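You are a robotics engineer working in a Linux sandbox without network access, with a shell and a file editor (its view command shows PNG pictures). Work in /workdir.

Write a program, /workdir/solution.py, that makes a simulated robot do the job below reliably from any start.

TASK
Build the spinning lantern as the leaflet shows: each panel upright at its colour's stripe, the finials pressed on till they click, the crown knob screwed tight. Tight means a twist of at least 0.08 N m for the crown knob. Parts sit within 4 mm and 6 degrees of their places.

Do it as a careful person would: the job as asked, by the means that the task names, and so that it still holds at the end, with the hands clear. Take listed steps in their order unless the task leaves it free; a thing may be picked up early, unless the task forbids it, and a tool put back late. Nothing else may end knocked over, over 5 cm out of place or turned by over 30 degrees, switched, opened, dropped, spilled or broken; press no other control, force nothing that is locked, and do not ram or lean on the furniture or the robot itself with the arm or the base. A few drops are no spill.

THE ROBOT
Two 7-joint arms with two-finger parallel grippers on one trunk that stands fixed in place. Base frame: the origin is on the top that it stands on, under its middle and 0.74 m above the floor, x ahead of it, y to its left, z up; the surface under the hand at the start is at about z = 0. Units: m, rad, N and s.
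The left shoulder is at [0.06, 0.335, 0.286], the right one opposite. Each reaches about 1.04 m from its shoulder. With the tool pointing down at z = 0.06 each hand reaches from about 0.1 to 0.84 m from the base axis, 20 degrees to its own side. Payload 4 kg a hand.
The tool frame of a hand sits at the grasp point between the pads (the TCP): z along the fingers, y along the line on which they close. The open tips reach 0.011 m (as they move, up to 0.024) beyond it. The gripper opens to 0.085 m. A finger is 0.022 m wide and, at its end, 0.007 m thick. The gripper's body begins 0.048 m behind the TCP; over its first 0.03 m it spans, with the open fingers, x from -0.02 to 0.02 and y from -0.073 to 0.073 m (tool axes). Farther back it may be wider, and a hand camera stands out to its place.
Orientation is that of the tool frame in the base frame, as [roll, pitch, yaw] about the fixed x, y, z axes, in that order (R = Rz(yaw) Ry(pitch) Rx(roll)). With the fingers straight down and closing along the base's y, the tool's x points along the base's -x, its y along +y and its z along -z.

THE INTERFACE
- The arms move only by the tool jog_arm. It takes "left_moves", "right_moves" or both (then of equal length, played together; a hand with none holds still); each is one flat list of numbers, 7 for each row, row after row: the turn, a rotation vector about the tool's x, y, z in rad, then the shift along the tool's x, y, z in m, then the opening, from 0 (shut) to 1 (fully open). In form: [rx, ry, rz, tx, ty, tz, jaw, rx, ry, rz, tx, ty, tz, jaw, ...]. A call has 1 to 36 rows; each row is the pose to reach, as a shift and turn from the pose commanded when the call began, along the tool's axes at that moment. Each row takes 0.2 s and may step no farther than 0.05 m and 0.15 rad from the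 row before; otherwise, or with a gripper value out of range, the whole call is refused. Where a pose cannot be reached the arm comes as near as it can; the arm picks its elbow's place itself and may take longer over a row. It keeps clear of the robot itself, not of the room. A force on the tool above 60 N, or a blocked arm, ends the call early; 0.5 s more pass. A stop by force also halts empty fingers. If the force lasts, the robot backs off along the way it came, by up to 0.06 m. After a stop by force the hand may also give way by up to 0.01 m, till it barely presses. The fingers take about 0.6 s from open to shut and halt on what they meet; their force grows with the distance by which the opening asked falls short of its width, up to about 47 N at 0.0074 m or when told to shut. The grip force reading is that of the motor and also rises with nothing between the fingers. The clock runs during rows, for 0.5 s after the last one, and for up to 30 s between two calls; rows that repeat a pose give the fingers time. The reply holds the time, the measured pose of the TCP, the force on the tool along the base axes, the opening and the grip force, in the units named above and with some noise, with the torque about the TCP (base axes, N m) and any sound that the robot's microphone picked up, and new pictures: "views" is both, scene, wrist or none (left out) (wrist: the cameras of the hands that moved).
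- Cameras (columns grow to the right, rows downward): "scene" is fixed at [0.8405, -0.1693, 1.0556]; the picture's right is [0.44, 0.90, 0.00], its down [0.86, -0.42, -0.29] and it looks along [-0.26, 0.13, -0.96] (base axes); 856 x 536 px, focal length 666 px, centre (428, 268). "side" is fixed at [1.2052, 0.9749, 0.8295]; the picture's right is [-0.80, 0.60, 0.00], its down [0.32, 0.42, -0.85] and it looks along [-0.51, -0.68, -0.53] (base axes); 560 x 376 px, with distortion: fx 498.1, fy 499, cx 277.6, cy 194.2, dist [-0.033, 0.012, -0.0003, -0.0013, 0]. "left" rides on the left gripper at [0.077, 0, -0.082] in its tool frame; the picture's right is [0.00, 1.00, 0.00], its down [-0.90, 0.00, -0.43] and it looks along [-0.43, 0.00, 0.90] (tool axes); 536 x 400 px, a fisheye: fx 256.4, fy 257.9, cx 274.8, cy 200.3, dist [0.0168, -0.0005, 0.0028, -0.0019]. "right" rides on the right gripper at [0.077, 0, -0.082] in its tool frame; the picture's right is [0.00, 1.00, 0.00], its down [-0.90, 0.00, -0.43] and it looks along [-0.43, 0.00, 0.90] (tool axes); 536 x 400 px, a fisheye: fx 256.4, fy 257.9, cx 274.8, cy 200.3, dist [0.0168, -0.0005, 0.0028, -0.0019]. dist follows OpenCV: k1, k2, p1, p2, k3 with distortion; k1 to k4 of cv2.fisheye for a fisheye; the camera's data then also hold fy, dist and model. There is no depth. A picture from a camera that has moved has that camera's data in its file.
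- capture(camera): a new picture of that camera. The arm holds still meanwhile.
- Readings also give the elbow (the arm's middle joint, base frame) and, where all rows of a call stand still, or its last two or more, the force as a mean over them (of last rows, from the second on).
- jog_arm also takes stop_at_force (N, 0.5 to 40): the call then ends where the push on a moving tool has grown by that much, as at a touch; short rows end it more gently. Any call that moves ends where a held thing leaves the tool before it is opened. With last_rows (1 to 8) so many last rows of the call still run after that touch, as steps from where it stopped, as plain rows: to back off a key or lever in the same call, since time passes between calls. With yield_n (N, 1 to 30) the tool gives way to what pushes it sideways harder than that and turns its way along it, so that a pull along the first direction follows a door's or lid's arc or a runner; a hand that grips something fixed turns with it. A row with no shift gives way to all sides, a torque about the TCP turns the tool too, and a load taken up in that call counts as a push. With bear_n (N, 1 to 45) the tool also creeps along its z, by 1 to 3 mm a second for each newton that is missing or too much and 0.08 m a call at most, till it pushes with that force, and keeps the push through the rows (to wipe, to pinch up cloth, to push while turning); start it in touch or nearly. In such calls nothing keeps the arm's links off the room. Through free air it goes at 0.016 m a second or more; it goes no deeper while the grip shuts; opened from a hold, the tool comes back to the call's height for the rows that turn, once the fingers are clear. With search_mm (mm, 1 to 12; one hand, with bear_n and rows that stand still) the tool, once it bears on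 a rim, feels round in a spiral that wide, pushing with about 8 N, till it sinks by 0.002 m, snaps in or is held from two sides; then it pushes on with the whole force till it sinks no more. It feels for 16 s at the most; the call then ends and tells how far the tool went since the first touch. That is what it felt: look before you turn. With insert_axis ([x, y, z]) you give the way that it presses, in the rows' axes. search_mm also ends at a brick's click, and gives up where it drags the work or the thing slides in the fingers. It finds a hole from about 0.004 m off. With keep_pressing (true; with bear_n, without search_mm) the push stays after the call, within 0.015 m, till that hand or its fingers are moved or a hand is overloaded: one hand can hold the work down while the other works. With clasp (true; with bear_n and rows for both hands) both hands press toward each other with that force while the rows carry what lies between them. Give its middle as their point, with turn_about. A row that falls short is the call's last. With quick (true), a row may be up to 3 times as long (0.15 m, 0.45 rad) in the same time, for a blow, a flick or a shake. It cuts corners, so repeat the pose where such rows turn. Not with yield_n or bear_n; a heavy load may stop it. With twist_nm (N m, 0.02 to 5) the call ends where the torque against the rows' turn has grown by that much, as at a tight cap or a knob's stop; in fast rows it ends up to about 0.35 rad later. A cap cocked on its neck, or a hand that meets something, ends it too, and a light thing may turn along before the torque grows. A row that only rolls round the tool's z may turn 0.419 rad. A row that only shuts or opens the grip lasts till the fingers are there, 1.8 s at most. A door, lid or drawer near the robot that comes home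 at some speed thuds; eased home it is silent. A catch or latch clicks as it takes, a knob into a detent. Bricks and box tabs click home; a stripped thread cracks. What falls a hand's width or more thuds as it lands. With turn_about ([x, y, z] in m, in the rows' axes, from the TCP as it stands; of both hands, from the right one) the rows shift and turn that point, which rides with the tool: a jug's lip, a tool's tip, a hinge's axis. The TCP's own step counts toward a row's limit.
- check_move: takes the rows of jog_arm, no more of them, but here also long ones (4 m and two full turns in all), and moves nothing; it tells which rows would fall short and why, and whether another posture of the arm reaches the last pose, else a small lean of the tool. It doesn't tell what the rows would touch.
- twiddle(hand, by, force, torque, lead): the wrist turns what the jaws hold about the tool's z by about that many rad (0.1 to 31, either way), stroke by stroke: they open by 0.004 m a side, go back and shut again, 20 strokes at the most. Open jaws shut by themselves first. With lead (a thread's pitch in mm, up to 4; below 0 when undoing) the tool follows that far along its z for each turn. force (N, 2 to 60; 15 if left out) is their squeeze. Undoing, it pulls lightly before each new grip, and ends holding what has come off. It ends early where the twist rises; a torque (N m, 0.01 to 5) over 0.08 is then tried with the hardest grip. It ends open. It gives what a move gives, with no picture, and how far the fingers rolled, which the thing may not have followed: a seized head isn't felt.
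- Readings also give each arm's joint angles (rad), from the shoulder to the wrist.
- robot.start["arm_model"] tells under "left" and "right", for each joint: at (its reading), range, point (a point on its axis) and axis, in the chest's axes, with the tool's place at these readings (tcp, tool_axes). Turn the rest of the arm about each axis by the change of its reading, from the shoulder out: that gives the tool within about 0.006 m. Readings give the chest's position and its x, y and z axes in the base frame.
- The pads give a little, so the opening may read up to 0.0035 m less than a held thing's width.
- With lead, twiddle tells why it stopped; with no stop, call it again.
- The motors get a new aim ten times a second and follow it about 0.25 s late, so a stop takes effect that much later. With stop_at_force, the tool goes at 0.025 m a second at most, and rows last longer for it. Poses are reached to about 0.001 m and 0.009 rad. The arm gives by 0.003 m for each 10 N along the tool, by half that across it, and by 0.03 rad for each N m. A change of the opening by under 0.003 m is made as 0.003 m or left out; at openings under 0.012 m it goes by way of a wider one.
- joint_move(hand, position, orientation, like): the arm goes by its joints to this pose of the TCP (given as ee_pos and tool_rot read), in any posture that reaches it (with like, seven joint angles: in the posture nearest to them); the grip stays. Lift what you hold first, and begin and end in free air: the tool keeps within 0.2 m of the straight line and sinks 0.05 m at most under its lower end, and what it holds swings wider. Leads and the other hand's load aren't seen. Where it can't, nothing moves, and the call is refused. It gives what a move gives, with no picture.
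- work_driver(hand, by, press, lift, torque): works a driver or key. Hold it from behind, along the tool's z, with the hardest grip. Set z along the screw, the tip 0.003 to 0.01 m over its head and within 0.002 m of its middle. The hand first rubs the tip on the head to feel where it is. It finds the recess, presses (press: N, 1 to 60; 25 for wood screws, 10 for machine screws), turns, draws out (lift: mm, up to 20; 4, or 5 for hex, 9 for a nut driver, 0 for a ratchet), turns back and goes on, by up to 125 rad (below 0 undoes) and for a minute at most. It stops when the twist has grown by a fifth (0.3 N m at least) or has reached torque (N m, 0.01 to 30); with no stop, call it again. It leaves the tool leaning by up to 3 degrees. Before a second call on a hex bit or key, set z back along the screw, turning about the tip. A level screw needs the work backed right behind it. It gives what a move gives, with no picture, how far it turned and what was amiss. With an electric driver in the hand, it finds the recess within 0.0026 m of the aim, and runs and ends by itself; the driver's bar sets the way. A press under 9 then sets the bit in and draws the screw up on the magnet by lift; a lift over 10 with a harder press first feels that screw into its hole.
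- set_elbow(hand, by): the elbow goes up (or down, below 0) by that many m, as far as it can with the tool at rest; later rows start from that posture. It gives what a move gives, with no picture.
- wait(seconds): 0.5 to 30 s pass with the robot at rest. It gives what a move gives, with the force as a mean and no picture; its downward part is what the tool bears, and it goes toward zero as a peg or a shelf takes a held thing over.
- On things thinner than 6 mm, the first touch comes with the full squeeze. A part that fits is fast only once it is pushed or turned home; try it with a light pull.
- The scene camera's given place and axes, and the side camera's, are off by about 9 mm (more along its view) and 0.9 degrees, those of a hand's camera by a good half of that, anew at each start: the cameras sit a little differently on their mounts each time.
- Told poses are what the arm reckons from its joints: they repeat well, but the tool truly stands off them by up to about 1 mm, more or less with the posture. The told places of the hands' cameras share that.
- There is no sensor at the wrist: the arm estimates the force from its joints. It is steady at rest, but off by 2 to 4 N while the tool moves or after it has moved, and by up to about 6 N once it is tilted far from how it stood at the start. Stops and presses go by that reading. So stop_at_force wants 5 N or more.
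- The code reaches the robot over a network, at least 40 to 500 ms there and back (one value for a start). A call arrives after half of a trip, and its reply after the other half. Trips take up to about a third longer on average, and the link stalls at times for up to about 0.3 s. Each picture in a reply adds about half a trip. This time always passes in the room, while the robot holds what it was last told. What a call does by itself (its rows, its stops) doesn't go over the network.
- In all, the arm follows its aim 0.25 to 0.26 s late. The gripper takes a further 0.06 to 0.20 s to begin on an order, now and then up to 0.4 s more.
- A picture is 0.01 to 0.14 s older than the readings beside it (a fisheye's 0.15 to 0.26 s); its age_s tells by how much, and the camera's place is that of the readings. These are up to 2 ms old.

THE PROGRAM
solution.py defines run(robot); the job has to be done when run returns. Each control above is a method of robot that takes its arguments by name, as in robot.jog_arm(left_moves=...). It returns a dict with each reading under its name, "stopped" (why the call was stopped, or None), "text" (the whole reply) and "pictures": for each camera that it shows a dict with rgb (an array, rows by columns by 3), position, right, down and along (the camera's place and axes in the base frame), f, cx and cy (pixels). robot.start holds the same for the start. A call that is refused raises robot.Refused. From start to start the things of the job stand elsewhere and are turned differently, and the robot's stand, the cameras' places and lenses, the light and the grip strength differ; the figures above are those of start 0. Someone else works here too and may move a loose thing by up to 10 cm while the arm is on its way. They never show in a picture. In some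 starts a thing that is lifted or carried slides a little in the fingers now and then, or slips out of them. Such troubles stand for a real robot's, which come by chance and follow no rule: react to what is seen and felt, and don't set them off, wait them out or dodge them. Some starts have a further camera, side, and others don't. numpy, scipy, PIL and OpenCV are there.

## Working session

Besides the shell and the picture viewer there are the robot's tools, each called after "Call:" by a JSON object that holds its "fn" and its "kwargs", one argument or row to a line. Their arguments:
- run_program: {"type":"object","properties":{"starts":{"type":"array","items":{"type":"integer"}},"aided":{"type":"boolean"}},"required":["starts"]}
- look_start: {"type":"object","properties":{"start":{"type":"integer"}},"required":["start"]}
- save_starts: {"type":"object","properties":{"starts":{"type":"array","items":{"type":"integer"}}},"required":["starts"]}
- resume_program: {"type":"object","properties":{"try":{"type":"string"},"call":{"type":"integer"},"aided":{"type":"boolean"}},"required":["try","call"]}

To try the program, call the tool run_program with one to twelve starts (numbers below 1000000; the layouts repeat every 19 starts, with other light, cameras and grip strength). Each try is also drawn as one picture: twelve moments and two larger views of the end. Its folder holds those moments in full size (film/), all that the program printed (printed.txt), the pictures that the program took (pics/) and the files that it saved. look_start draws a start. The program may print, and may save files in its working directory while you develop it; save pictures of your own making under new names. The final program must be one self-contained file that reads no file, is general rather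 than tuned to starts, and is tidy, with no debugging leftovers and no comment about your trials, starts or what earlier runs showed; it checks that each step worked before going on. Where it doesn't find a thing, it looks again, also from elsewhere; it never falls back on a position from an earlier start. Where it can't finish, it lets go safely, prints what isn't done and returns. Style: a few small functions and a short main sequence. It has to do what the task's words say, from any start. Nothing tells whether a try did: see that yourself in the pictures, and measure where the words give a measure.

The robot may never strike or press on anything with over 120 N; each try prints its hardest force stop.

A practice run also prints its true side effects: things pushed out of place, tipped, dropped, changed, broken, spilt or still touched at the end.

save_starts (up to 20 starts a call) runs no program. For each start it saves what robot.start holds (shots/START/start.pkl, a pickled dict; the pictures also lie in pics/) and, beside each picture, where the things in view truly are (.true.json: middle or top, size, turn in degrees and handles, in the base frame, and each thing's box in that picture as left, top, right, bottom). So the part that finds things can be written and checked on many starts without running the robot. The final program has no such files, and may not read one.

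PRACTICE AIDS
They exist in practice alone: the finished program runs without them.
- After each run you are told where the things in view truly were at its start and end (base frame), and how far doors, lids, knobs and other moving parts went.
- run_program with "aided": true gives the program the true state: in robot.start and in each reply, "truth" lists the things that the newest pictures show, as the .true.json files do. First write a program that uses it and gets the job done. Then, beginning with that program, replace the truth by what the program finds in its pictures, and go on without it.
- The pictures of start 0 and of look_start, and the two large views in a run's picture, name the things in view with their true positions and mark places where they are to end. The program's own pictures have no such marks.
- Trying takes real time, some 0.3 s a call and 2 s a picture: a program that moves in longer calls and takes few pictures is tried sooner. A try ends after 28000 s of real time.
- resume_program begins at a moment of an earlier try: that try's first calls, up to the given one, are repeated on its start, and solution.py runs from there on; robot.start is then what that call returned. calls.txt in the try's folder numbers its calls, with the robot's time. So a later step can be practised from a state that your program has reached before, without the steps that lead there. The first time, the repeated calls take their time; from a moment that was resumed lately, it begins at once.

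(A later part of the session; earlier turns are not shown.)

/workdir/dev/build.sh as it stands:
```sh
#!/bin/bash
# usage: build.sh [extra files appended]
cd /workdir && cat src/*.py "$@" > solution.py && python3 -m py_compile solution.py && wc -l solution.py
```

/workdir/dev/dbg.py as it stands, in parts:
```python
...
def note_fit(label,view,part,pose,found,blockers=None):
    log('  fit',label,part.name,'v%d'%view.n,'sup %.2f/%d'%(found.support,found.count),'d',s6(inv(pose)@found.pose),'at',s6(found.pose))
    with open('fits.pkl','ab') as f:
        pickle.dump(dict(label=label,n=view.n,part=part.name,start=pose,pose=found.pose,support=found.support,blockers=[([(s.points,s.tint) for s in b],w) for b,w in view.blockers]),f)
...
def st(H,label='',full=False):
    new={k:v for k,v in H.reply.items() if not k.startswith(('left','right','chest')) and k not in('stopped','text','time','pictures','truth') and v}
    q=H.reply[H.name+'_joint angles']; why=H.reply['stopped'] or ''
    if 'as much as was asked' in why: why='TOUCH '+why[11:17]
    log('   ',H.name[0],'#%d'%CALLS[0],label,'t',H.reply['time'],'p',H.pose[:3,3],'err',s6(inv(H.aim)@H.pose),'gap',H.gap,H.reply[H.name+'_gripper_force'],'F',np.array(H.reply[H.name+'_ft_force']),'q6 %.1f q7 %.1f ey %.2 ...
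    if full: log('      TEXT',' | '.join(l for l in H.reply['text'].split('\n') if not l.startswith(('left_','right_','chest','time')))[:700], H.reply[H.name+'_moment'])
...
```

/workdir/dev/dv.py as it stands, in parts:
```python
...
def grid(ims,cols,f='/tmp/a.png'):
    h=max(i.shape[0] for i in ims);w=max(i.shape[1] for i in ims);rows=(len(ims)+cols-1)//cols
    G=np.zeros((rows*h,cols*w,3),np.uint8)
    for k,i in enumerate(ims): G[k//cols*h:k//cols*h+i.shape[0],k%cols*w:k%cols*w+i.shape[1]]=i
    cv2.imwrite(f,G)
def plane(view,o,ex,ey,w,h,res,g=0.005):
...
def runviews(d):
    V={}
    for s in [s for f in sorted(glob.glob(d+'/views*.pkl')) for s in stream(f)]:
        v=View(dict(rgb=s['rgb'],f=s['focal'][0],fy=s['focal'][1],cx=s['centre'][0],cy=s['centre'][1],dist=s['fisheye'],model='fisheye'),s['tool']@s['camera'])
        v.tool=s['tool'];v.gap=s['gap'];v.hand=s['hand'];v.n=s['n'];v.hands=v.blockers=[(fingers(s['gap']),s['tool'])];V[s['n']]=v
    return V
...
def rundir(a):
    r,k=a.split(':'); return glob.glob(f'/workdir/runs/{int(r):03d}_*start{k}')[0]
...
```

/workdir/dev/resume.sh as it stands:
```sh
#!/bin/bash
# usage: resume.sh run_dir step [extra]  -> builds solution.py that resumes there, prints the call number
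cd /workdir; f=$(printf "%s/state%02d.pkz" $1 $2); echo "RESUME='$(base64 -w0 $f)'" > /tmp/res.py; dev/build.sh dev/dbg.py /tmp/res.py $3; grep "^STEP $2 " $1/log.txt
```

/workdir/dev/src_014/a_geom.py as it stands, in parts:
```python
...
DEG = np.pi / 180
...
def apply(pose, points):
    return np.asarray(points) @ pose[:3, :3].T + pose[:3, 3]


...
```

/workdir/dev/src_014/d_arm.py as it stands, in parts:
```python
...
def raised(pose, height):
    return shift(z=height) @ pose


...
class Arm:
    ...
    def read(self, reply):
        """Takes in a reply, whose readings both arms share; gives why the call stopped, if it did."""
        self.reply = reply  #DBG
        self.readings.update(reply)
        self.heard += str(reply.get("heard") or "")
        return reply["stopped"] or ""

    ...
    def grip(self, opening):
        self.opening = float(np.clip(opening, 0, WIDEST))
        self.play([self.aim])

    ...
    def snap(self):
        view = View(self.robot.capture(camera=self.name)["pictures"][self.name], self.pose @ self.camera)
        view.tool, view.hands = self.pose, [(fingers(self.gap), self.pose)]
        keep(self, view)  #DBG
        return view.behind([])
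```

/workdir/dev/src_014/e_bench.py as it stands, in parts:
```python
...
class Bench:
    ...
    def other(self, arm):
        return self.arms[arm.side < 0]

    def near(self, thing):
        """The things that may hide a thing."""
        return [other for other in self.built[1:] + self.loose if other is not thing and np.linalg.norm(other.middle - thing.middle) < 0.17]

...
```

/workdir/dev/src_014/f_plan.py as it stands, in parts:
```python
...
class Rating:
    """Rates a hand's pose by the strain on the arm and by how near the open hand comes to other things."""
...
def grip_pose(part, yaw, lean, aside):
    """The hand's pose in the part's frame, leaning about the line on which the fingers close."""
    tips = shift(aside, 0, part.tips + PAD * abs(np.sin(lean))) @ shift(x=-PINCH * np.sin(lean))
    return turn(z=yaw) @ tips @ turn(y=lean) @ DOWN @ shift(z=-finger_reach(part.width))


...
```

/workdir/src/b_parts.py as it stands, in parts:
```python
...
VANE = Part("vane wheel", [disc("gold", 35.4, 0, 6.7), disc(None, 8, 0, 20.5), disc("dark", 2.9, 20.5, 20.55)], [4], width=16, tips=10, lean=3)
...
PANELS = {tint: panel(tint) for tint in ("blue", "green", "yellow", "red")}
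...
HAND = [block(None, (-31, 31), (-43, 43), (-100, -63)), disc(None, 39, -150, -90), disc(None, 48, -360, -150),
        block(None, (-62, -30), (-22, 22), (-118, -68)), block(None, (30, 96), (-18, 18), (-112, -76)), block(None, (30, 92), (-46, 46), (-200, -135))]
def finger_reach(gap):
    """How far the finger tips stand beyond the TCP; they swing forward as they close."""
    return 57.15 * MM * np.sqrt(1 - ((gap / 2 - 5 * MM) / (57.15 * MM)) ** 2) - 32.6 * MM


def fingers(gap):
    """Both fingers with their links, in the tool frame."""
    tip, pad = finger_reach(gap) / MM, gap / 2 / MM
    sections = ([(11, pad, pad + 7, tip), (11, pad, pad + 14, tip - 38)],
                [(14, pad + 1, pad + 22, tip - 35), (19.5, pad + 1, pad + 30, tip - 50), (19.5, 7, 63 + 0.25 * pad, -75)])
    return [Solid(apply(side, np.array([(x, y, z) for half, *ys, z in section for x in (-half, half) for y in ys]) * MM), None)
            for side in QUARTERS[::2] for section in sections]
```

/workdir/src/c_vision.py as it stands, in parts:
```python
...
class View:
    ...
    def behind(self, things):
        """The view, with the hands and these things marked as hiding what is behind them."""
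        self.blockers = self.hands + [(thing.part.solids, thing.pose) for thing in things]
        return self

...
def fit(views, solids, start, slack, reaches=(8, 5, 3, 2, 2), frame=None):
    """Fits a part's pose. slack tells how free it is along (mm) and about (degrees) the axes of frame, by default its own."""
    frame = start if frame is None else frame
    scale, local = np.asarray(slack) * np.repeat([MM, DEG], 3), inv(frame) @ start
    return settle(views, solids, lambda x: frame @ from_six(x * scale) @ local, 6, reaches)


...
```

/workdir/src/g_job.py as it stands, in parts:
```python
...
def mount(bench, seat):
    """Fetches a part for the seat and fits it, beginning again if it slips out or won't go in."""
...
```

```bash
cd /workdir; cat /tmp/t1.py; cat dev/dv.py dev/ld.py; cat /tmp/ed.py; python3 /tmp/t1.py
```

```text
exec(open('/workdir/dev/ld.py').read())
import time
ims=[];out={}
for run,step,name,ns,pt in [('12:22',9,'blue panel',(62,63,64),(.508,-.129)),('12:44',10,'green panel',(68,69,70),(.515,-.14)),('14:23',10,'green panel',(78,79,80),(.494,-.097)),('14:36',9,'blue panel',(63,64,65),(.477,-.325)),('14:37',18,'crown knob',(104,105,106),(.528,.195)),('12:21',16,'finial',(106,107,108),(.6035,.12))]:
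    V=runviews(rundir(run)); loose,built,d=state(run,step); part=PARTS[name]
    loose=[t for t in loose if t.part is not part]
    views=[V[n] for n in ns]; t0=time.time(); print(run)
    T=search_tumbled(views,part,around(A(*pt),0.15).clip(*TABLE),loose+built); print('  t %.1f'%(time.time()-t0))
    for t in T:
        print('  middle',apply(t.pose,(0,0,part.size[2]/2))*1e3,'lowest %.1f'%(1e3*apply(t.pose,part.bulk.points)[:,2].min()),'normal tilt %.1f'%(np.arccos(abs(t.pose[2,0]))/DEG)); out[run]=t.pose
        ims+=[overlay(v,[(part.solids,t.pose)],size=240,pad=20,label=run) for v in views]
grid(ims,6); pickle.dump(out,open('/tmp/fallen.pkl','wb'))
# offline helpers; exec'd after the src parts
import json,glob,pickle,sys
def load(f):
    d=json.load(open(f[:-4]+'.json')); d={k:(np.array(v) if isinstance(v,list) else v) for k,v in d.items()}
    d['rgb']=cv2.imread(f)[:,:,::-1].copy(); return d
def overlay(view,items,size=420,pad=12,label='',box=None,edges=False):
    outs=[outline(view,s,p) for s,p in items]
    allp=np.vstack([o[2] for o in outs]+([view.project(p[:3,3])[None] for s,p in items] if not sum(len(o[2]) for o in outs) else []))
    lo,hi=(allp.min(0)-pad,allp.max(0)+pad) if box is None else (np.array(box[:2]),np.array(box[2:]))
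    c=(lo+hi)/2; sc=size/max(hi-lo)
    M=np.array([[sc,0,size/2-sc*c[0]],[0,sc,size/2-sc*c[1]]])
    im=cv2.warpAffine(view.rgb.astype(np.uint8)[:,:,::-1],M,(size,size),flags=cv2.INTER_CUBIC)
    for o in outs:
        if not len(o[2]): continue
        off,w=find_edges(view,o[1],o[2],o[3],2)
        for p,e,ww in zip(o[2],off,w):
            q=(p*sc+M[:,2]); cv2.circle(im,(int(q[0]*16),int(q[1]*16)),16,(255,255,0) if ww>.4 and abs(e)<1 else (255,0,255),-1,cv2.LINE_AA,4)
    cv2.putText(im,label,(3,14),0,0.45,(0,0,0),3);cv2.putText(im,label,(3,14),0,0.45,(255,255,255),1)
    return im
def grid(ims,cols,f='/tmp/a.png'):
    h=max(i.shape[0] for i in ims);w=max(i.shape[1] for i in ims);rows=(len(ims)+cols-1)//cols
    G=np.zeros((rows*h,cols*w,3),np.uint8)
    for k,i in enumerate(ims): G[k//cols*h:k//cols*h+i.shape[0],k%cols*w:k%cols*w+i.shape[1]]=i
    cv2.imwrite(f,G)
def plane(view,o,ex,ey,w,h,res,g=0.005):
    u=np.arange(-w,w,res); v=np.arange(h,-h,-res)
    P=o+u[None,:,None]*ex+v[:,None,None]*ey
    im=view.colours(view.project(P)).astype(np.uint8)[:,:,::-1].copy()
    for k in range(-int(w/g),int(w/g)+1):
        for j in range(-int(h/g),int(h/g)+1):
            x,y=int(round((k*g+w)/res)),int(round((h-j*g)/res))
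            cv2.circle(im,(x,y),1 if (k%2 or j%2) else 2,(255,255,0) if k and j else (255,0,255),-1)
    return im
def s6(p): 
    s=to_six(p); return '[%.1f %.1f %.1f | %.2f %.2f %.2f]'%(*(s[:3]*1e3),*(s[3:]/DEG))
def A(*a): return np.array(a,float)
np.set_printoptions(precision=3,suppress=True,linewidth=200)
def told(p):
    return shift(*p['position'])@turn(*Rotation.from_matrix(np.array([p['right'],p['down'],p['along']]).T).as_rotvec())
CORR0={'left':from_six(np.r_[A(.243,-.7,1.26)*1e-3,A(.397,.127,.043)*DEG]),'right':from_six(np.r_[A(-1.543,5.927,11.44)*1e-3,A(-.36,-.318,.443)*DEG])}
def V0(f):
    p=load('/workdir/runs/'+f+'.png'); return View(p,told(p)@CORR0[f.split('_')[-1]])
def VS(s): return View(s['pic'],s['pose']@MOUNT@CORR0[s['hand']])
def tune(fn,par,groups,free=None,its=(4,3,2,2),prior=1.5):
    """groups: [views,pose,slack]"""
    from scipy.spatial import cKDTree
    names=free or list(par); p0=np.array([par[k] for k in names],float); p=p0.copy()
    mk=lambda p: fn(**{**par,**dict(zip(names,p))})
    xs=[np.zeros(6) for g in groups]
    for g in groups:
        g[0]=[v for v in g[0] if len(outline(v,mk(p),g[1])[0])>30]
        g.append(fit(g[0],mk(p),g[1],g[2]).pose); g[2]=np.asarray(g[2])*np.repeat([MM,DEG],3)
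    for g,x in zip(groups,xs): x[:]=to_six(inv(g[1])@g[3])/g[2]
    for reach in its:
        M=mk(p);E=[]
        for gi,g in enumerate(groups):
            for v in g[0]:
                pts,ti,px,n=outline(v,M,g[1]@from_six(xs[gi]*g[2])); off,w=find_edges(v,ti,px,n,reach); E.append((gi,v,px+off[:,None]*n,w,px,n))
        def res(z):
            M=mk(z[:len(p)]);o=[]
            for gi,v,goal,w,px0,n0 in E:
                g=groups[gi]; pts,ti,px,n=outline(v,M,g[1]@from_six(z[len(p)+6*gi:len(p)+6*gi+6]*g[2]))
                d,j=cKDTree(np.c_[px,n*3]).query(np.c_[px0,n0*3]); o.append(np.sum((px[j]-goal)*n[j],1)*(d<2.5))
            return np.concatenate(o)
        z=np.r_[p,np.concatenate(xs)]; w=np.concatenate([e[3] for e in E]); r=res(z)
        hs=np.r_[np.full(len(p),.15),np.concatenate([np.minimum(1,np.array([2e-4]*3+[3e-3]*3)/g[2]) for g in groups])]
        J=np.array([(res(z+h*a)-res(z-h*a))/2/h for h,a in zip(hs,np.eye(len(z)))]).T
        W=np.r_[np.full(len(p),1/prior**2),np.ones(6*len(groups))]; z0=np.r_[p0,np.zeros(6*len(groups))];st=np.zeros(len(z))
        for sc in(reach,1.5,1,.7,.7):
            t=w/(1+((r+J@st)/sc)**2)**2
            st=-np.linalg.solve(J.T*t@J+np.diag(W),J.T@(t*r)+W*(z-z0))
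        z+=st;p=z[:len(p)];xs=list(z[len(p):].reshape(-1,6))
    print(fn.__name__,{k:round(float(v),2) for k,v in zip(names,p)})
    ims=[]
    for g,x in zip(groups,xs):
        g[3]=g[1]@from_six(x*g[2]); print('   ',s6(g[3]),round(fit(g[0],mk(p),g[3],g[2]/np.repeat([MM,DEG],3),reaches=(2,)).support,2))
        ims+=[overlay(v,[(mk(p),g[3])],size=290) for v in g[0]]
    return ims
def dataset(k):
    d=glob.glob(f'/workdir/runs/00[56]_start{k}')[0]
    S=pickle.load(open(d+'/shots.pkl','rb'))
    for s in S:
        v=View(s['pic'],s['pose']@MOUNT); v.tool=s['pose']; v.blockers=[(fingers(s['gap']),s['pose'])]; s['view']=v
    tr=json.load(open(f'/workdir/shots/{k}/pics/000_scene.true.json'))['things']
    return S,tr
def stream(f):
    out=[]
    with open(f,'rb') as h:
        while True:
            try: out.append(pickle.load(h))
            except EOFError: return out
PARTS={p.name:p for p in [PLINTH,*KIT]}
def runviews(d):
    V={}
    for s in [s for f in sorted(glob.glob(d+'/views*.pkl')) for s in stream(f)]:
        v=View(dict(rgb=s['rgb'],f=s['focal'][0],fy=s['focal'][1],cx=s['centre'][0],cy=s['centre'][1],dist=s['fisheye'],model='fisheye'),s['tool']@s['camera'])
        v.tool=s['tool'];v.gap=s['gap'];v.hand=s['hand'];v.n=s['n'];v.hands=v.blockers=[(fingers(s['gap']),s['tool'])];V[s['n']]=v
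    return V
def blk(f): return [([Solid(p,t) for p,t in b],w) for b,w in f['blockers']]
def rundir(a):
    r,k=a.split(':'); return glob.glob(f'/workdir/runs/{int(r):03d}_*start{k}')[0]
def state(a,step):
    import zlib
    d=pickle.loads(zlib.decompress(open(rundir(a)+'/state%02d.pkz'%step,'rb').read()))
    T=[Thing(PARTS[n],p) for n,p in d['things']]; return T[:d['nloose']],T[d['nloose']:],d
def log(*a): print(*a)
import os,glob as _g
for f in sorted(_g.glob('/workdir/src/*.py'))+['/workdir/dev/dv.py']:
    exec(compile(open(f).read(),f,'exec'))
def sub(f,a,b,n=1):
    f='/workdir/'+f; s=open(f).read(); assert s.count(a)>=1,(f,a); assert n!=1 or s.count(a)==1,(f,a,s.count(a)); open(f,'w').write(s.replace(a,b))
def between(f,a,b,new):
    f='/workdir/'+f; s=open(f).read(); i=s.index(a); j=s.index(b,i+1) if b else len(s); open(f,'w').write(s[:i]+new+s[j:])
12:22
   tumbled? blue panel [470.6 -114.2 -0.7 | -27.07 -19.06 -106.85] 0.94/488
  t 1.9
  middle [478.997 -90.649  45.527] lowest -1.4 normal tilt 61.6
12:44
   tumbled? green panel [505.6 -44.7 92.3 | -109.73 108.12 36.25] 0.16/199
   tumbled? green panel [513.6 -88.3 104.3 | -130.93 103.61 12.27] 0.29/404
   tumbled? green panel [590.3 -31.0 85.2 | -110.83 116.12 25.83] 0.57/109
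  t 5.6
  middle [590.42   -8.658  37.732] lowest -11.3 normal tilt 64.8
14:23
   tumbled? green panel [508.3 -28.6 21.8 | -56.29 -81.01 119.65] 0.25/272
   tumbled? green panel [459.1 -108.5 93.3 | -124.01 -126.55 7.58] 0.19/285
   tumbled? green panel [527.3 -106.0 177.2 | 107.32 -128.71 -55.66] 0.13/451
  t 6.2
14:36
   tumbled? blue panel [535.0 -323.0 30.3 | -127.93 0.20 126.53] 0.71/377
  t 2.1
  middle [ 482.464 -322.914   29.675] lowest 27.6 normal tilt 0.6
14:37
   tumbled? crown knob [437.3 44.6 13.0 | -91.24 -42.66 -35.55] 0.00/0
   tumbled? crown knob [457.2 57.2 13.1 | 122.50 23.74 104.76] 0.00/0
   tumbled? crown knob [434.9 44.4 41.3 | -91.78 -4.26 -7.73] 0.41/19
  t 2.4
12:21
   tumbled? finial [683.9 98.7 208.5 | 107.79 133.26 -14.81] 0.34/81
   tumbled? finial [685.6 91.7 164.2 | -83.73 -28.22 141.85] 0.23/65
   tumbled? finial [687.5 84.5 186.9 | 49.63 -26.55 22.06] 0.34/79
  t 3.4
```

View /tmp/a.png

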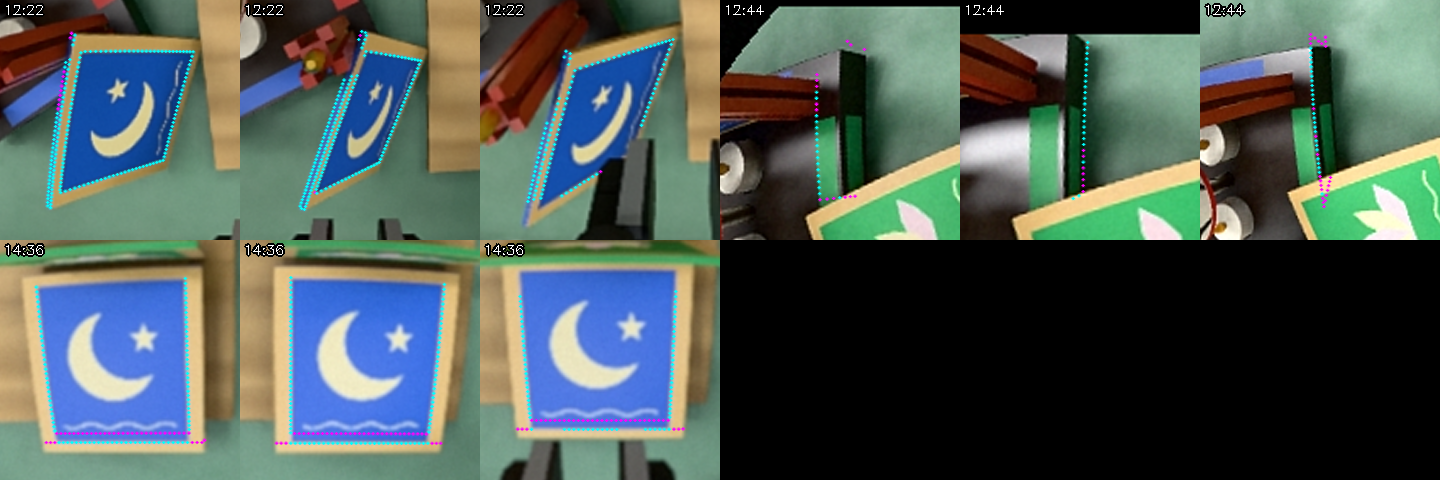

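```bash
cd /workdir; cat /tmp/s1.py; python3 /tmp/s1.py 2>&1 | tail -60; grep -H "SLIP" runs/01[0-4]*/log.txt | cut -c1-150
```

```text
import glob,re,sys
for d in sorted(glob.glob('runs/012_*')+glob.glob('runs/014_*')):
    part='';o=[]
    for l in open(d+'/log.txt'):
        m=re.match(r'STEP (\d+) (.*) call',l)
        if m: part=m[1]+' '+m[2].split()[-1]
        m=re.search(r'in hand change \[(\S+) (\S+) (\S+) \| (\S+) (\S+) (\S+)\]',l)
        if m and (abs(float(m[3]))>2.5 or abs(float(m[5]))>2): o.append('%s z%s p%s'%(part,m[3],m[5]))
        if 'grab failed' in l or l.startswith('SLIP'): o.append(part+(' LIFT' if 'grab' in l else ' OUT'))
    print(d[5:],'; '.join(o))
012_start20 1 light z1.2 p-2.9; 18 knob z2.7 p1.9
012_start21 0 light z2.4 p2.3; 16 finial OUT
012_start22 0 light z5.9 p-3.3; 9 panel OUT
012_start24 0 light z-0.4 p2.1; 12 panel z3.5 p-0.9
012_start25 
012_start27 18 knob z1.6 p2.4
012_start28 
012_start29 1 light z4.0 p1.1; 12 panel z3.6 p3.4; 14 finial z5.0 p-1.7; 16 finial z5.1 p-1.8; 16 finial z3.3 p-0.6; 16 finial z5.6 p-1.6; 18 knob z2.6 p-3.2; 18 knob z4.5 p-5.0
012_start30 3 drum z1.7 p-6.7; 3 drum z-4.7 p-1.4; 3 drum z-4.1 p-2.0; 3 drum z-4.2 p-1.9; 3 drum z-4.3 p-1.8; 9 panel LIFT
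012_start31 
012_start32 1 light z0.3 p-2.7
012_start44 9 panel z6.6 p-3.1; 9 panel z5.2 p-0.6; 10 panel OUT
014_start19 12 panel z16.6 p0.1
014_start21 12 panel z1.8 p-2.4
014_start23 9 panel z2.7 p-1.6; 10 panel OUT
014_start26 3 drum LIFT
014_start29 0 light z0.4 p-2.2; 9 panel z3.9 p-3.4
014_start31 8 post z-3.8 p-0.5; 8 post z2.6 p-0.3
014_start33 
014_start34 
014_start35 7 post z17.8 p-0.5
014_start36 4 wheel LIFT; 9 panel LIFT
014_start37 9 panel z1.9 p3.1; 10 panel z2.5 p4.0; 18 knob OUT
014_start44 9 panel z3.3 p2.6; 12 panel z16.4 p-4.1
runs/012_start21/log.txt:SLIP finial [603.5 120.2 198.0 | -175.5 39.1 -0.1]
runs/012_start22/log.txt:SLIP blue panel [508.0 -129.2 292.1 | -157.3 -86.9 -0.1]
runs/012_start44/log.txt:SLIP green panel [515.2 -139.7 292.5 | 165.1 69.1 0.4]
runs/014_start23/log.txt:SLIP green panel [494.3 -97.0 183.0 | -178.3 22.5 -0.5]
runs/014_start37/log.txt:SLIP crown knob [528.1 194.8 91.3 | -178.4 23.9 -0.0]
```

```bash
cd /workdir; grep -n -B22 -A3 "^SLIP" runs/014_start23/log.txt | cut -c1-230; echo; grep -n -B12 -A3 "grab failed" runs/014_start36/log.txt | tail -17 | cut -c1-230;  echo; grep -n -B8 -A1 "^SLIP" runs/012_start22/log.txt runs/012_start44/log.txt -h | cut -c1-230
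```

```text
421-    r #249 play4  t 544.5 p [ 0.5572 -0.0183  0.1831] err [0.4 0.5 -0.5 | -0.1 0.1 -0.1] gap 0.0139 0.1 F [-0.5 -0.9 -1.2] q6 1.2 q7 0.9 ey -0.21 sw -0.18 tw 1.0  
422-  view 69 right
423-  fit lantern plinth v69 sup 0.74/690 d [-0.1 0.5 0.1 | -0.0 0.0 -0.4] at [503.0 2.0 -0.2 | 0.0 0.0 178.9]
424-  view 70 left
425-  fit lantern plinth v70 sup 0.80/482 d [0.9 0.1 0.2 | -0.0 0.0 -0.4] at [502.1 2.0 -0.1 | -0.0 0.0 178.5]
426-  fit placed blue panel v69 sup 0.70/259 d [-0.1 -0.6 -0.0 | 0.3 0.0 -0.2] at [557.8 1.3 25.7 | 0.2 0.0 -0.8]
427-  fit placed blue panel v70 sup 0.70/259 d [-0.1 -0.6 -0.0 | 0.3 0.0 -0.2] at [557.8 1.3 25.7 | 0.2 0.0 -0.8]
428-STEP 10 green panel call 251 cpu 57 wall 962
429-PICK green panel right cost 1.11 grip [-0.0 -20.0 104.4 | -127.3 127.3 0.0] at [536.6 -325.3 8.0 | 0.1 -1.8 -0.0] goal [502.0 -53.0 25.8 | -0.0 0.0 88.9]
430-    r #252 play9  t 549.6 p [ 0.5492 -0.1215  0.1896] err [0.4 -1.0 1.1 | 0.0 -0.1 0.0] gap 0.0139 0.0 F [-2.4 -2.4 -0.7] q6 1.1 q7 0.2 ey -0.24 sw -0.01 tw 0.2  
431-    r #253 play8  t 552.1 p [ 0.5408 -0.2406  0.19  ] err [-0.5 -0.6 0.7 | 0.1 -0.0 -0.1] gap 0.0139 0.1 F [ 1.1 -0.1 -0.6] q6 1.1 q7 -0.6 ey -0.26 sw 0.15 tw -0.8  
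432-    r #254 play10  t 555.8 p [ 0.5337 -0.3449  0.1676] err [-0.5 -0.3 -0.2 | -0.1 -0.2 -0.1] gap 0.0139 0.0 F [-2.   0.5 -0.1] q6 1.0 q7 -1.2 ey -0.26 sw 0.30 tw -1.5  
433-    r #255 ELBOW 0.30 -> 0.20 t 557.3 p [ 0.5337 -0.3453  0.1679] err [-0.1 -0.3 -0.5 | -0.1 -0.2 -0.1] gap 0.0139 0.1 F [-1.4 -1.4 -1.2] q6 1.0 q7 -1.3 ey -0.29 sw 0.20 tw -1.5  
434-  view 71 right
435-  fit sight green panel v71 sup 0.92/132 d [-0.7 0.5 0.0 | 0.2 0.0 -0.1] at [535.9 -324.8 8.0 | 0.2 -1.7 -0.1]
436-  fit both green panel v71 sup 0.88/470 d [0.1 -0.3 -0.0 | -0.2 -0.2 0.1] at [536.7 -325.6 8.0 | -0.1 -2.0 0.1]
437-    r #257 play2  t 559.1 p [ 0.5314 -0.3452  0.1574] err [-0.3 0.1 0.3 | -0.2 0.1 -0.1] gap 0.0139 0.0 F [-1.1 -0.9  0.5] q6 0.9 q7 -1.3 ey -0.29 sw 0.20 tw -1.6  
438-    r #258 play10 {'stop_at_force': 8} t 562.0 p [ 0.533  -0.3456  0.1123] err [0.1 0.1 0.1 | -0.2 0.0 -0.0] gap 0.0139 0.0 F [-1.6 -1.9 -0.5] q6 0.8 q7 -1.3 ey -0.29 sw 0.20 tw -1.5  
439-    r #259 play1  t 563.4 p [ 0.5331 -0.3457  0.1126] err [0.2 -0.0 -0.2 | -0.1 0.0 -0.0] gap 0.0028 41.2 F [-1.5 -2.  -0.3] q6 0.8 q7 -1.3 ey -0.29 sw 0.20 tw -1.5  
440-    r #260 play7  t 565.7 p [ 0.5318 -0.346   0.1576] err [0.5 -0.3 0.1 | -0.1 0.1 -0.1] gap 0.0028 41.7 F [-1.3  0.  -1.4] q6 0.9 q7 -1.3 ey -0.29 sw 0.20 tw -1.5  
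441-    r #261 play11  t 568.9 p [ 0.5014 -0.1422  0.1616] err [0.7 -0.0 0.3 | -0.1 -0.1 -0.0] gap 0.0028 41.5 F [ 0.3 -1.1 -2.3] q6 1.0 q7 -0.8 ey -0.24 sw 0.03 tw -0.9  
442-    r #262 play15  t 570.6 p [ 0.4943 -0.097   0.183 ] err [0.0 -0.0 0.0 | 0.0 0.0 -0.0] gap 0.0 37.6 F [-1.6 -1.3 -0.6] q6 1.1 q7 -0.7 ey -0.23 sw -0.00 tw -0.8 stopped in row 5 (right hand): the held thing left the tool; the
443:SLIP green panel [494.3 -97.0 183.0 | -178.3 22.5 -0.5]
444-    r #263 play1  t 571.9 p [ 0.4945 -0.0969  0.1831] err [0.2 -0.1 -0.1 | 0.0 0.0 -0.0] gap 0.0149 0.0 F [-1.4 -0.7 -1.5] q6 1.1 q7 -0.7 ey -0.23 sw -0.00 tw -0.8  
445-  view 72 right
446-  fit lantern plinth v72 sup 0.69/675 d [0.5 0.4 0.2 | -0.0 -0.0 -0.2] at [502.5 1.6 -0.1 | 0.0 -0.0 178.7]

--
376-  fit placed post v60 sup 0.82/134 d [0.2 0.0 -0.8 | 0.0 0.0 0.3] at [441.7 53.3 9.1 | 0.0 0.0 90.5]
377-STEP 9 blue panel call 221 cpu 54 wall 783
378-PICK blue panel right cost 1.36 grip [0.0 22.9 106.0 | 122.0 -122.0 10.7] at [477.7 -324.9 8.0 | 0.2 -1.7 -0.1] goal [497.5 -56.5 25.9 | -0.0 -0.0 90.3]
379-    r #222 play10  t 405.3 p [ 0.4889 -0.2159  0.1793] err [-0.2 0.4 -0.3 | -0.1 -0.0 0.1] gap 0.0152 0.0 F [-1.7 -1.1 -1.7] q6 0.8 q7 -0.7 ey -0.27 sw 0.08 tw -0.8  
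380-    r #223 play9  t 407.7 p [ 0.4742 -0.3026  0.1691] err [0.2 0.3 -0.1 | -0.2 0.1 0.1] gap 0.0152 0.1 F [-2.   2.6  0. ] q6 0.9 q7 -1.6 ey -0.23 sw 0.26 tw -1.9  
381-  view 61 right
382-  fit sight blue panel v61 sup 0.95/105 d [-0.3 -0.6 0.0 | -0.1 0.1 -0.0] at [477.4 -325.5 8.0 | 0.1 -1.6 -0.1]
383-  fit both blue panel v61 sup 0.90/497 d [-0.0 -0.0 -0.0 | 0.0 -0.0 -0.0] at [477.6 -325.0 8.0 | 0.2 -1.7 -0.1]
384-    r #225 play2  t 408.9 p [ 0.4725 -0.3022  0.1597] err [-0.2 0.6 -0.5 | -0.2 0.2 -0.0] gap 0.0152 0.2 F [-0.9  0.3 -1.5] q6 0.9 q7 -1.6 ey -0.23 sw 0.26 tw -1.9  
385-    r #226 play10 {'stop_at_force': 8} t 411.5 p [ 0.4735 -0.3026  0.1141] err [0.1 1.0 -0.1 | 0.2 0.1 0.1] gap 0.0152 0.1 F [-2.6  0.   1. ] q6 0.7 q7 -1.6 ey -0.22 sw 0.28 tw -2.0  
386-    r #227 play1  t 412.6 p [ 0.4746 -0.3022  0.1143] err [-0.2 -0.1 -0.3 | 0.2 0.1 0.1] gap 0.0027 26.9 F [-1.1 -0.2  0.1] q6 0.7 q7 -1.6 ey -0.21 sw 0.28 tw -2.0  
387-    r #228 play7  t 414.6 p [ 0.4727 -0.3027  0.1595] err [0.3 0.4 -0.2 | 0.2 0.1 0.1] gap 0.0 25.0 F [-2.6  0.7 -1. ] q6 0.9 q7 -1.6 ey -0.23 sw 0.26 tw -1.9  
388:  ! grab failed
389-    r #229 play1  t 415.8 p [ 0.4727 -0.3027  0.1595] err [0.2 0.3 -0.1 | 0.1 0.1 0.1] gap 0.0148 0.0 F [-2.6  0.7 -0.9] q6 0.9 q7 -1.6 ey -0.23 sw 0.26 tw -1.9  
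390-    r #230 play2  t 416.8 p [ 0.4726 -0.3027  0.1595] err [0.3 0.5 -0.2 | 0.2 0.1 0.1] gap 0.0148 0.2 F [-2.6  0.6 -0.9] q6 0.9 q7 -1.6 ey -0.23 sw 0.26 tw -1.9  
391-PICK blue panel right cost 1.37 grip [0.0 22.9 106.0 | 122.0 -122.0 10.7] at [477.6 -325.0 8.0 | 0.2 -1.7 -0.1] goal [497.5 -56.5 25.9 | -0.0 -0.0 90.3]

345-  fit sight blue panel v61 sup 0.96/133 d [-0.6 -0.0 0.0 | -0.2 0.6 -0.0] at [480.3 -328.3 8.0 | 0.1 -1.4 3.6]
346-  fit both blue panel v61 sup 0.90/512 d [-0.5 -0.2 0.0 | -0.1 0.5 0.0] at [480.5 -328.4 8.0 | 0.2 -1.5 3.7]
347-    r #188 play2  t 363.1 p [ 0.4756 -0.3293  0.1576] err [0.3 0.9 0.1 | -0.3 0.1 0.2] gap 0.0147 0.1 F [ 0.9 -1.1 -0.8] q6 0.9 q7 -1.1 ey -0.23  
348-    r #189 play9 {'stop_at_force': 8} t 365.5 p [ 0.4774 -0.3292  0.1171] err [0.3 0.2 0.3 | -0.3 0.1 0.2] gap 0.0147 0.1 F [ 1.4  0.9 -0.5] q6 0.8 q7 -1.0 ey -0.23  
349-    r #190 play1  t 366.5 p [ 0.4772 -0.3291  0.1171] err [0.2 0.4 0.3 | 0.1 0.4 0.2] gap 0.0028 31.3 F [ 1.3  0.9 -0.4] q6 0.8 q7 -1.0 ey -0.23  
350-    r #191 play7  t 368.5 p [ 0.4761 -0.3296  0.1578] err [0.6 0.4 -0.1 | -0.1 0.1 0.2] gap 0.0028 31.4 F [-0.4 -0.6 -3.7] q6 0.9 q7 -1.1 ey -0.23  
351-    l #192 play10  t 371.2 p [0.449  0.371  0.3404] err [-1.0 -1.0 -0.4 | 0.1 0.1 -0.1] gap 0.029 0.1 F [-0.3  0.4 -0.6] q6 1.4 q7 0.1 ey 0.33  
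352-    r #193 play35  t 376.8 p [ 0.508  -0.1292  0.2921] err [0.0 -0.0 0.0 | 0.0 0.0 0.0] gap 0.0 30.5 F [ 0.3  1.1 -1.5] q6 1.4 q7 0.7 ey -0.23 stopped in row 26 (right hand): the held thing left the tool; the commanded pose is
353:SLIP blue panel [508.0 -129.2 292.1 | -157.3 -86.9 -0.1]
354-    r #194 play1  t 377.8 p [ 0.5079 -0.129   0.2919] err [0.1 -0.2 0.2 | 0.0 0.0 0.0] gap 0.0147 0.0 F [ 0.   1.  -1.3] q6 1.4 q7 0.7 ey -0.23  
--
382-  view 67 right
383-  fit sight green panel v67 sup 0.90/137 d [-0.3 -0.1 0.0 | -0.2 -0.0 -0.1] at [535.3 -275.3 8.0 | -0.4 -1.5 -0.1]
384-  fit both green panel v67 sup 0.87/499 d [0.2 0.1 0.0 | 0.0 -0.3 -0.1] at [535.7 -275.0 8.0 | -0.1 -1.8 -0.0]
385-    r #205 play2  t 454.1 p [ 0.5314 -0.2946  0.1584] err [0.1 0.3 -0.6 | -0.2 0.0 0.3] gap 0.0139 0.0 F [-0.6  1.2 -0.9] q6 0.9 q7 1.2 ey -0.38  
386-    r #206 play9 {'stop_at_force': 8} t 456.8 p [ 0.532  -0.2953  0.118 ] err [-0.6 -0.3 -0.5 | -0.0 0.0 0.3] gap 0.0139 0.1 F [-0.5  1.9  0.4] q6 0.8 q7 1.2 ey -0.38  
387-    r #207 play1  t 458.1 p [ 0.5323 -0.2954  0.1183] err [-0.7 -0.0 -0.8 | -0.2 0.0 0.3] gap 0.0027 29.7 F [-0.5  1.9  0.6] q6 0.8 q7 1.2 ey -0.38  
388-    r #208 play7  t 460.4 p [ 0.531  -0.2953  0.1589] err [-0.6 -0.1 -1.1 | -0.2 0.0 0.3] gap 0.0027 29.6 F [-0.2  1.9 -2.2] q6 0.9 q7 1.3 ey -0.38  
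389-    r #209 play22  t 463.9 p [ 0.5152 -0.1397  0.2925] err [0.0 -0.0 0.0 | -0.0 -0.0 0.0] gap 0.0 28.1 F [ 0.   0.3 -2.9] q6 1.4 q7 0.3 ey -0.29 stopped in row 14 (right hand): the held thing left the tool; the commanded pose 
390:SLIP green panel [515.2 -139.7 292.5 | 165.1 69.1 0.4]
391-    r #210 play1  t 465.6 p [ 0.5153 -0.1394  0.2925] err [0.3 -0.1 -0.0 | -0.0 -0.0 0.0] gap 0.0148 0.1 F [-0.2  0.9 -1.4] q6 1.4 q7 0.3 ey -0.29  
```

```bash
cd /workdir; cat > /tmp/f1.py <<'E'
exec(open('/workdir/dev/ld.py').read())
V=runviews(rundir('14:23')); v=V[69]; print(v.gap)
ims=[]
for n in (69,71):
    v=V[n]; T=v.tool; tip=finger_reach(v.gap)
    ims.append(plane(v,apply(T,(0.011,0,tip-0.025)),T[:3,1],T[:3,2],0.04,0.035,0.00012))
grid(ims,2)
E
python3 /tmp/f1.py
```

```text
0.0139
```

View /tmp/a.png

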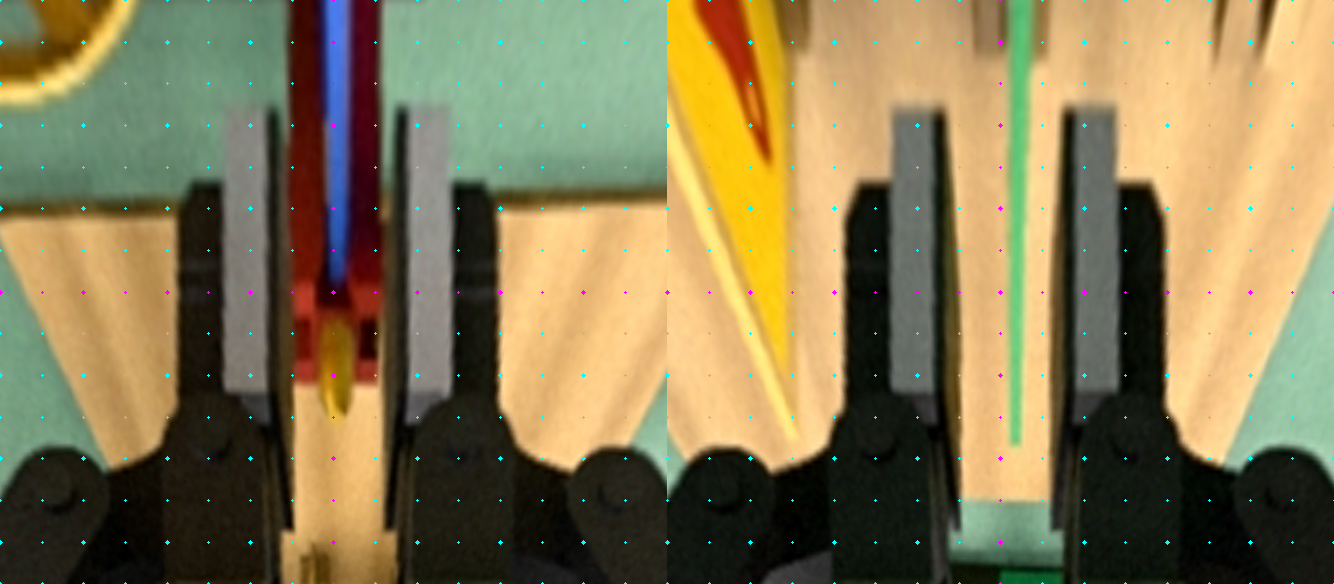

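```bash
cd /workdir
cat > /tmp/x1.py <<'E'
for p in PANELS.values(): p.tips=0.066
_rate=Rating.__call__
def Rate(self,arm,pose,grip): return _rate(self,arm,pose,raised(grip,0.02))
Rating.__call__=Rate
ASIDE=[0]
_gs=grip_sets
def grip_sets(part):
    yaws=np.array([90,270])*DEG
    yield 0,yaws,[grip_pose(part,yaw,0,ASIDE[0]) for yaw in yaws]
def vane(bench,label):
    t=[t for t in bench.built if t.part is VANE][0]
    vs=[a.snap() for a in bench.arms]
    for v,a in zip(vs,bench.arms):
        o=bench.other(a); v.hands.append((HAND+fingers(o.gap),o.pose)); v.behind(bench.near(t))
        f=fit([v],VANE.solids,t.pose,(3,3,.3,1,1,1)); note_fit(label,v,VANE,t.pose,f)
_lg=let_go
def let_go(arm):
    b=B[0]; vane(b,'closed'); arm.read(b.robot.wait(seconds=0.5)); st(arm,'wait')
    load,arm.load=arm.load,None; arm.grip(0.014); arm.read(b.robot.wait(seconds=0.5)); st(arm,'wait'); vane(b,'open'); arm.load=load
    _lg(arm); vane(b,'after')
B=[]
def build(bench):
    B.append(bench)
    for a,i in ((0.025,9),(0,10)):
        ASIDE[0]=a; mount(bench,bench.seats[i])
E
dev/resume.sh runs/014_start33 9 /tmp/x1.py; grep "^PICK.*panel" runs/014_start33/log.txt
```

```text
1481 solution.py
STEP 9 blue panel call 223 cpu 56 wall 816
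PICK blue panel right cost 1.13 grip [-0.0 -20.0 104.4 | -127.3 127.3 0.0] at [510.9 -315.9 8.0 | 0.2 -2.0 -1.2] goal [491.6 21.3 25.7 | -0.0 0.0 172.9]
PICK green panel right cost 1.36 grip [0.0 22.9 106.0 | 122.0 -122.0 10.7] at [568.7 -317.4 8.0 | 0.0 -1.8 -1.3] goal [552.4 69.3 25.9 | -0.0 -0.0 82.7]
PICK yellow panel right cost 1.38 grip [0.0 22.9 106.0 | 122.0 -122.0 10.7] at [627.0 -318.1 8.0 | 0.4 -2.0 -1.3] goal [600.0 8.1 26.2 | -0.0 -0.0 172.7]
PICK red panel right cost 1.27 grip [-0.0 -20.0 104.4 | -127.3 127.3 0.0] at [685.4 -320.1 8.0 | -0.1 -2.1 -1.0] goal [538.5 -39.7 26.4 | -0.0 0.0 82.7]
```

Call:
{"fn": "resume_program", "kwargs": {
  "try": "014_start33",
  "call": 223
}}

```text
start 33: the program ran to its end; ended at 527 s after 59 calls; force stops 0; side effects: none; picture: runs/015_start33/film.png
truly, at the start (base frame, m): lantern plinth middle [0.546, 0.014, 0.013], turned -7.0 degrees; battery tea light middle [0.693, -0.232, 0.019], turned -177.0 degrees; battery tea light middle [0.703, -0.17, 0.019], turned 43.0 degrees; lantern spindle middle [0.557, 0.168, 0.068], turned 88.0 degrees; picture drum middle [0.612, -0.173, 0.028], turned -177.0 degrees; vane wheel middle [0.513, -0.144, 0.018], turned -165.0 degrees; grooved post middle [0.661, 0.165, 0.082], turned 88.0 degrees; grooved post middle [0.609, 0.166, 0.082], turned 88.0 degrees; grooved post middle [0.505, 0.169, 0.082], turned 88.0 degrees; grooved post middle [0.453, 0.171, 0.082], turned 88.0 degrees; red lantern panel middle [0.683, -0.32, 0.061], turned 89.0 degrees; yellow lantern panel middle [0.625, -0.319, 0.061], turned 89.0 degrees; green lantern panel middle [0.567, -0.318, 0.061], turned 89.0 degrees; blue lantern panel middle [0.509, -0.316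, 0.061], turned 89.0 degrees; roof frame middle [0.48, 0.359, 0.023], turned -144.0 degrees; corner finial middle [0.664, 0.225, 0.019], turned 88.0 degrees
truly, at the end (base frame, m): lantern plinth middle [0.546, 0.014, 0.013], turned -7.0 degrees; battery tea light middle [0.518, 0.018, 0.029], turned -80.0 degrees; battery tea light middle [0.574, 0.011, 0.029], turned 66.0 degrees; lantern spindle middle [0.546, 0.014, 0.068], turned 73.0 degrees; picture drum middle [0.546, 0.015, 0.091], turned -143.0 degrees; vane wheel middle [0.546, 0.014, 0.121], turned -152.0 degrees; grooved post middle [0.593, -0.047, 0.081], turned 83.0 degrees; grooved post middle [0.484, -0.033, 0.081], turned 84.0 degrees; grooved post middle [0.607, 0.062, 0.081], turned 82.0 degrees; grooved post middle [0.498, 0.076, 0.081], turned 83.0 degrees; red lantern panel middle [0.683, -0.32, 0.061], turned 89.0 degrees; yellow lantern panel middle [0.625, -0.319, 0.061], turned 89.0 degrees; green lantern panel middle [0.552, 0.07, 0.079], turned 173.0 degrees; blue lantern panel middle [0.49, 0.021, 0.079], turned -97.0 degrees; roof frame middle [0.48, 0.359, 0.023], turned -144.0 degrees; corner finial middle [0.664, 0.225, 0.019], turned 88.0 degrees
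```

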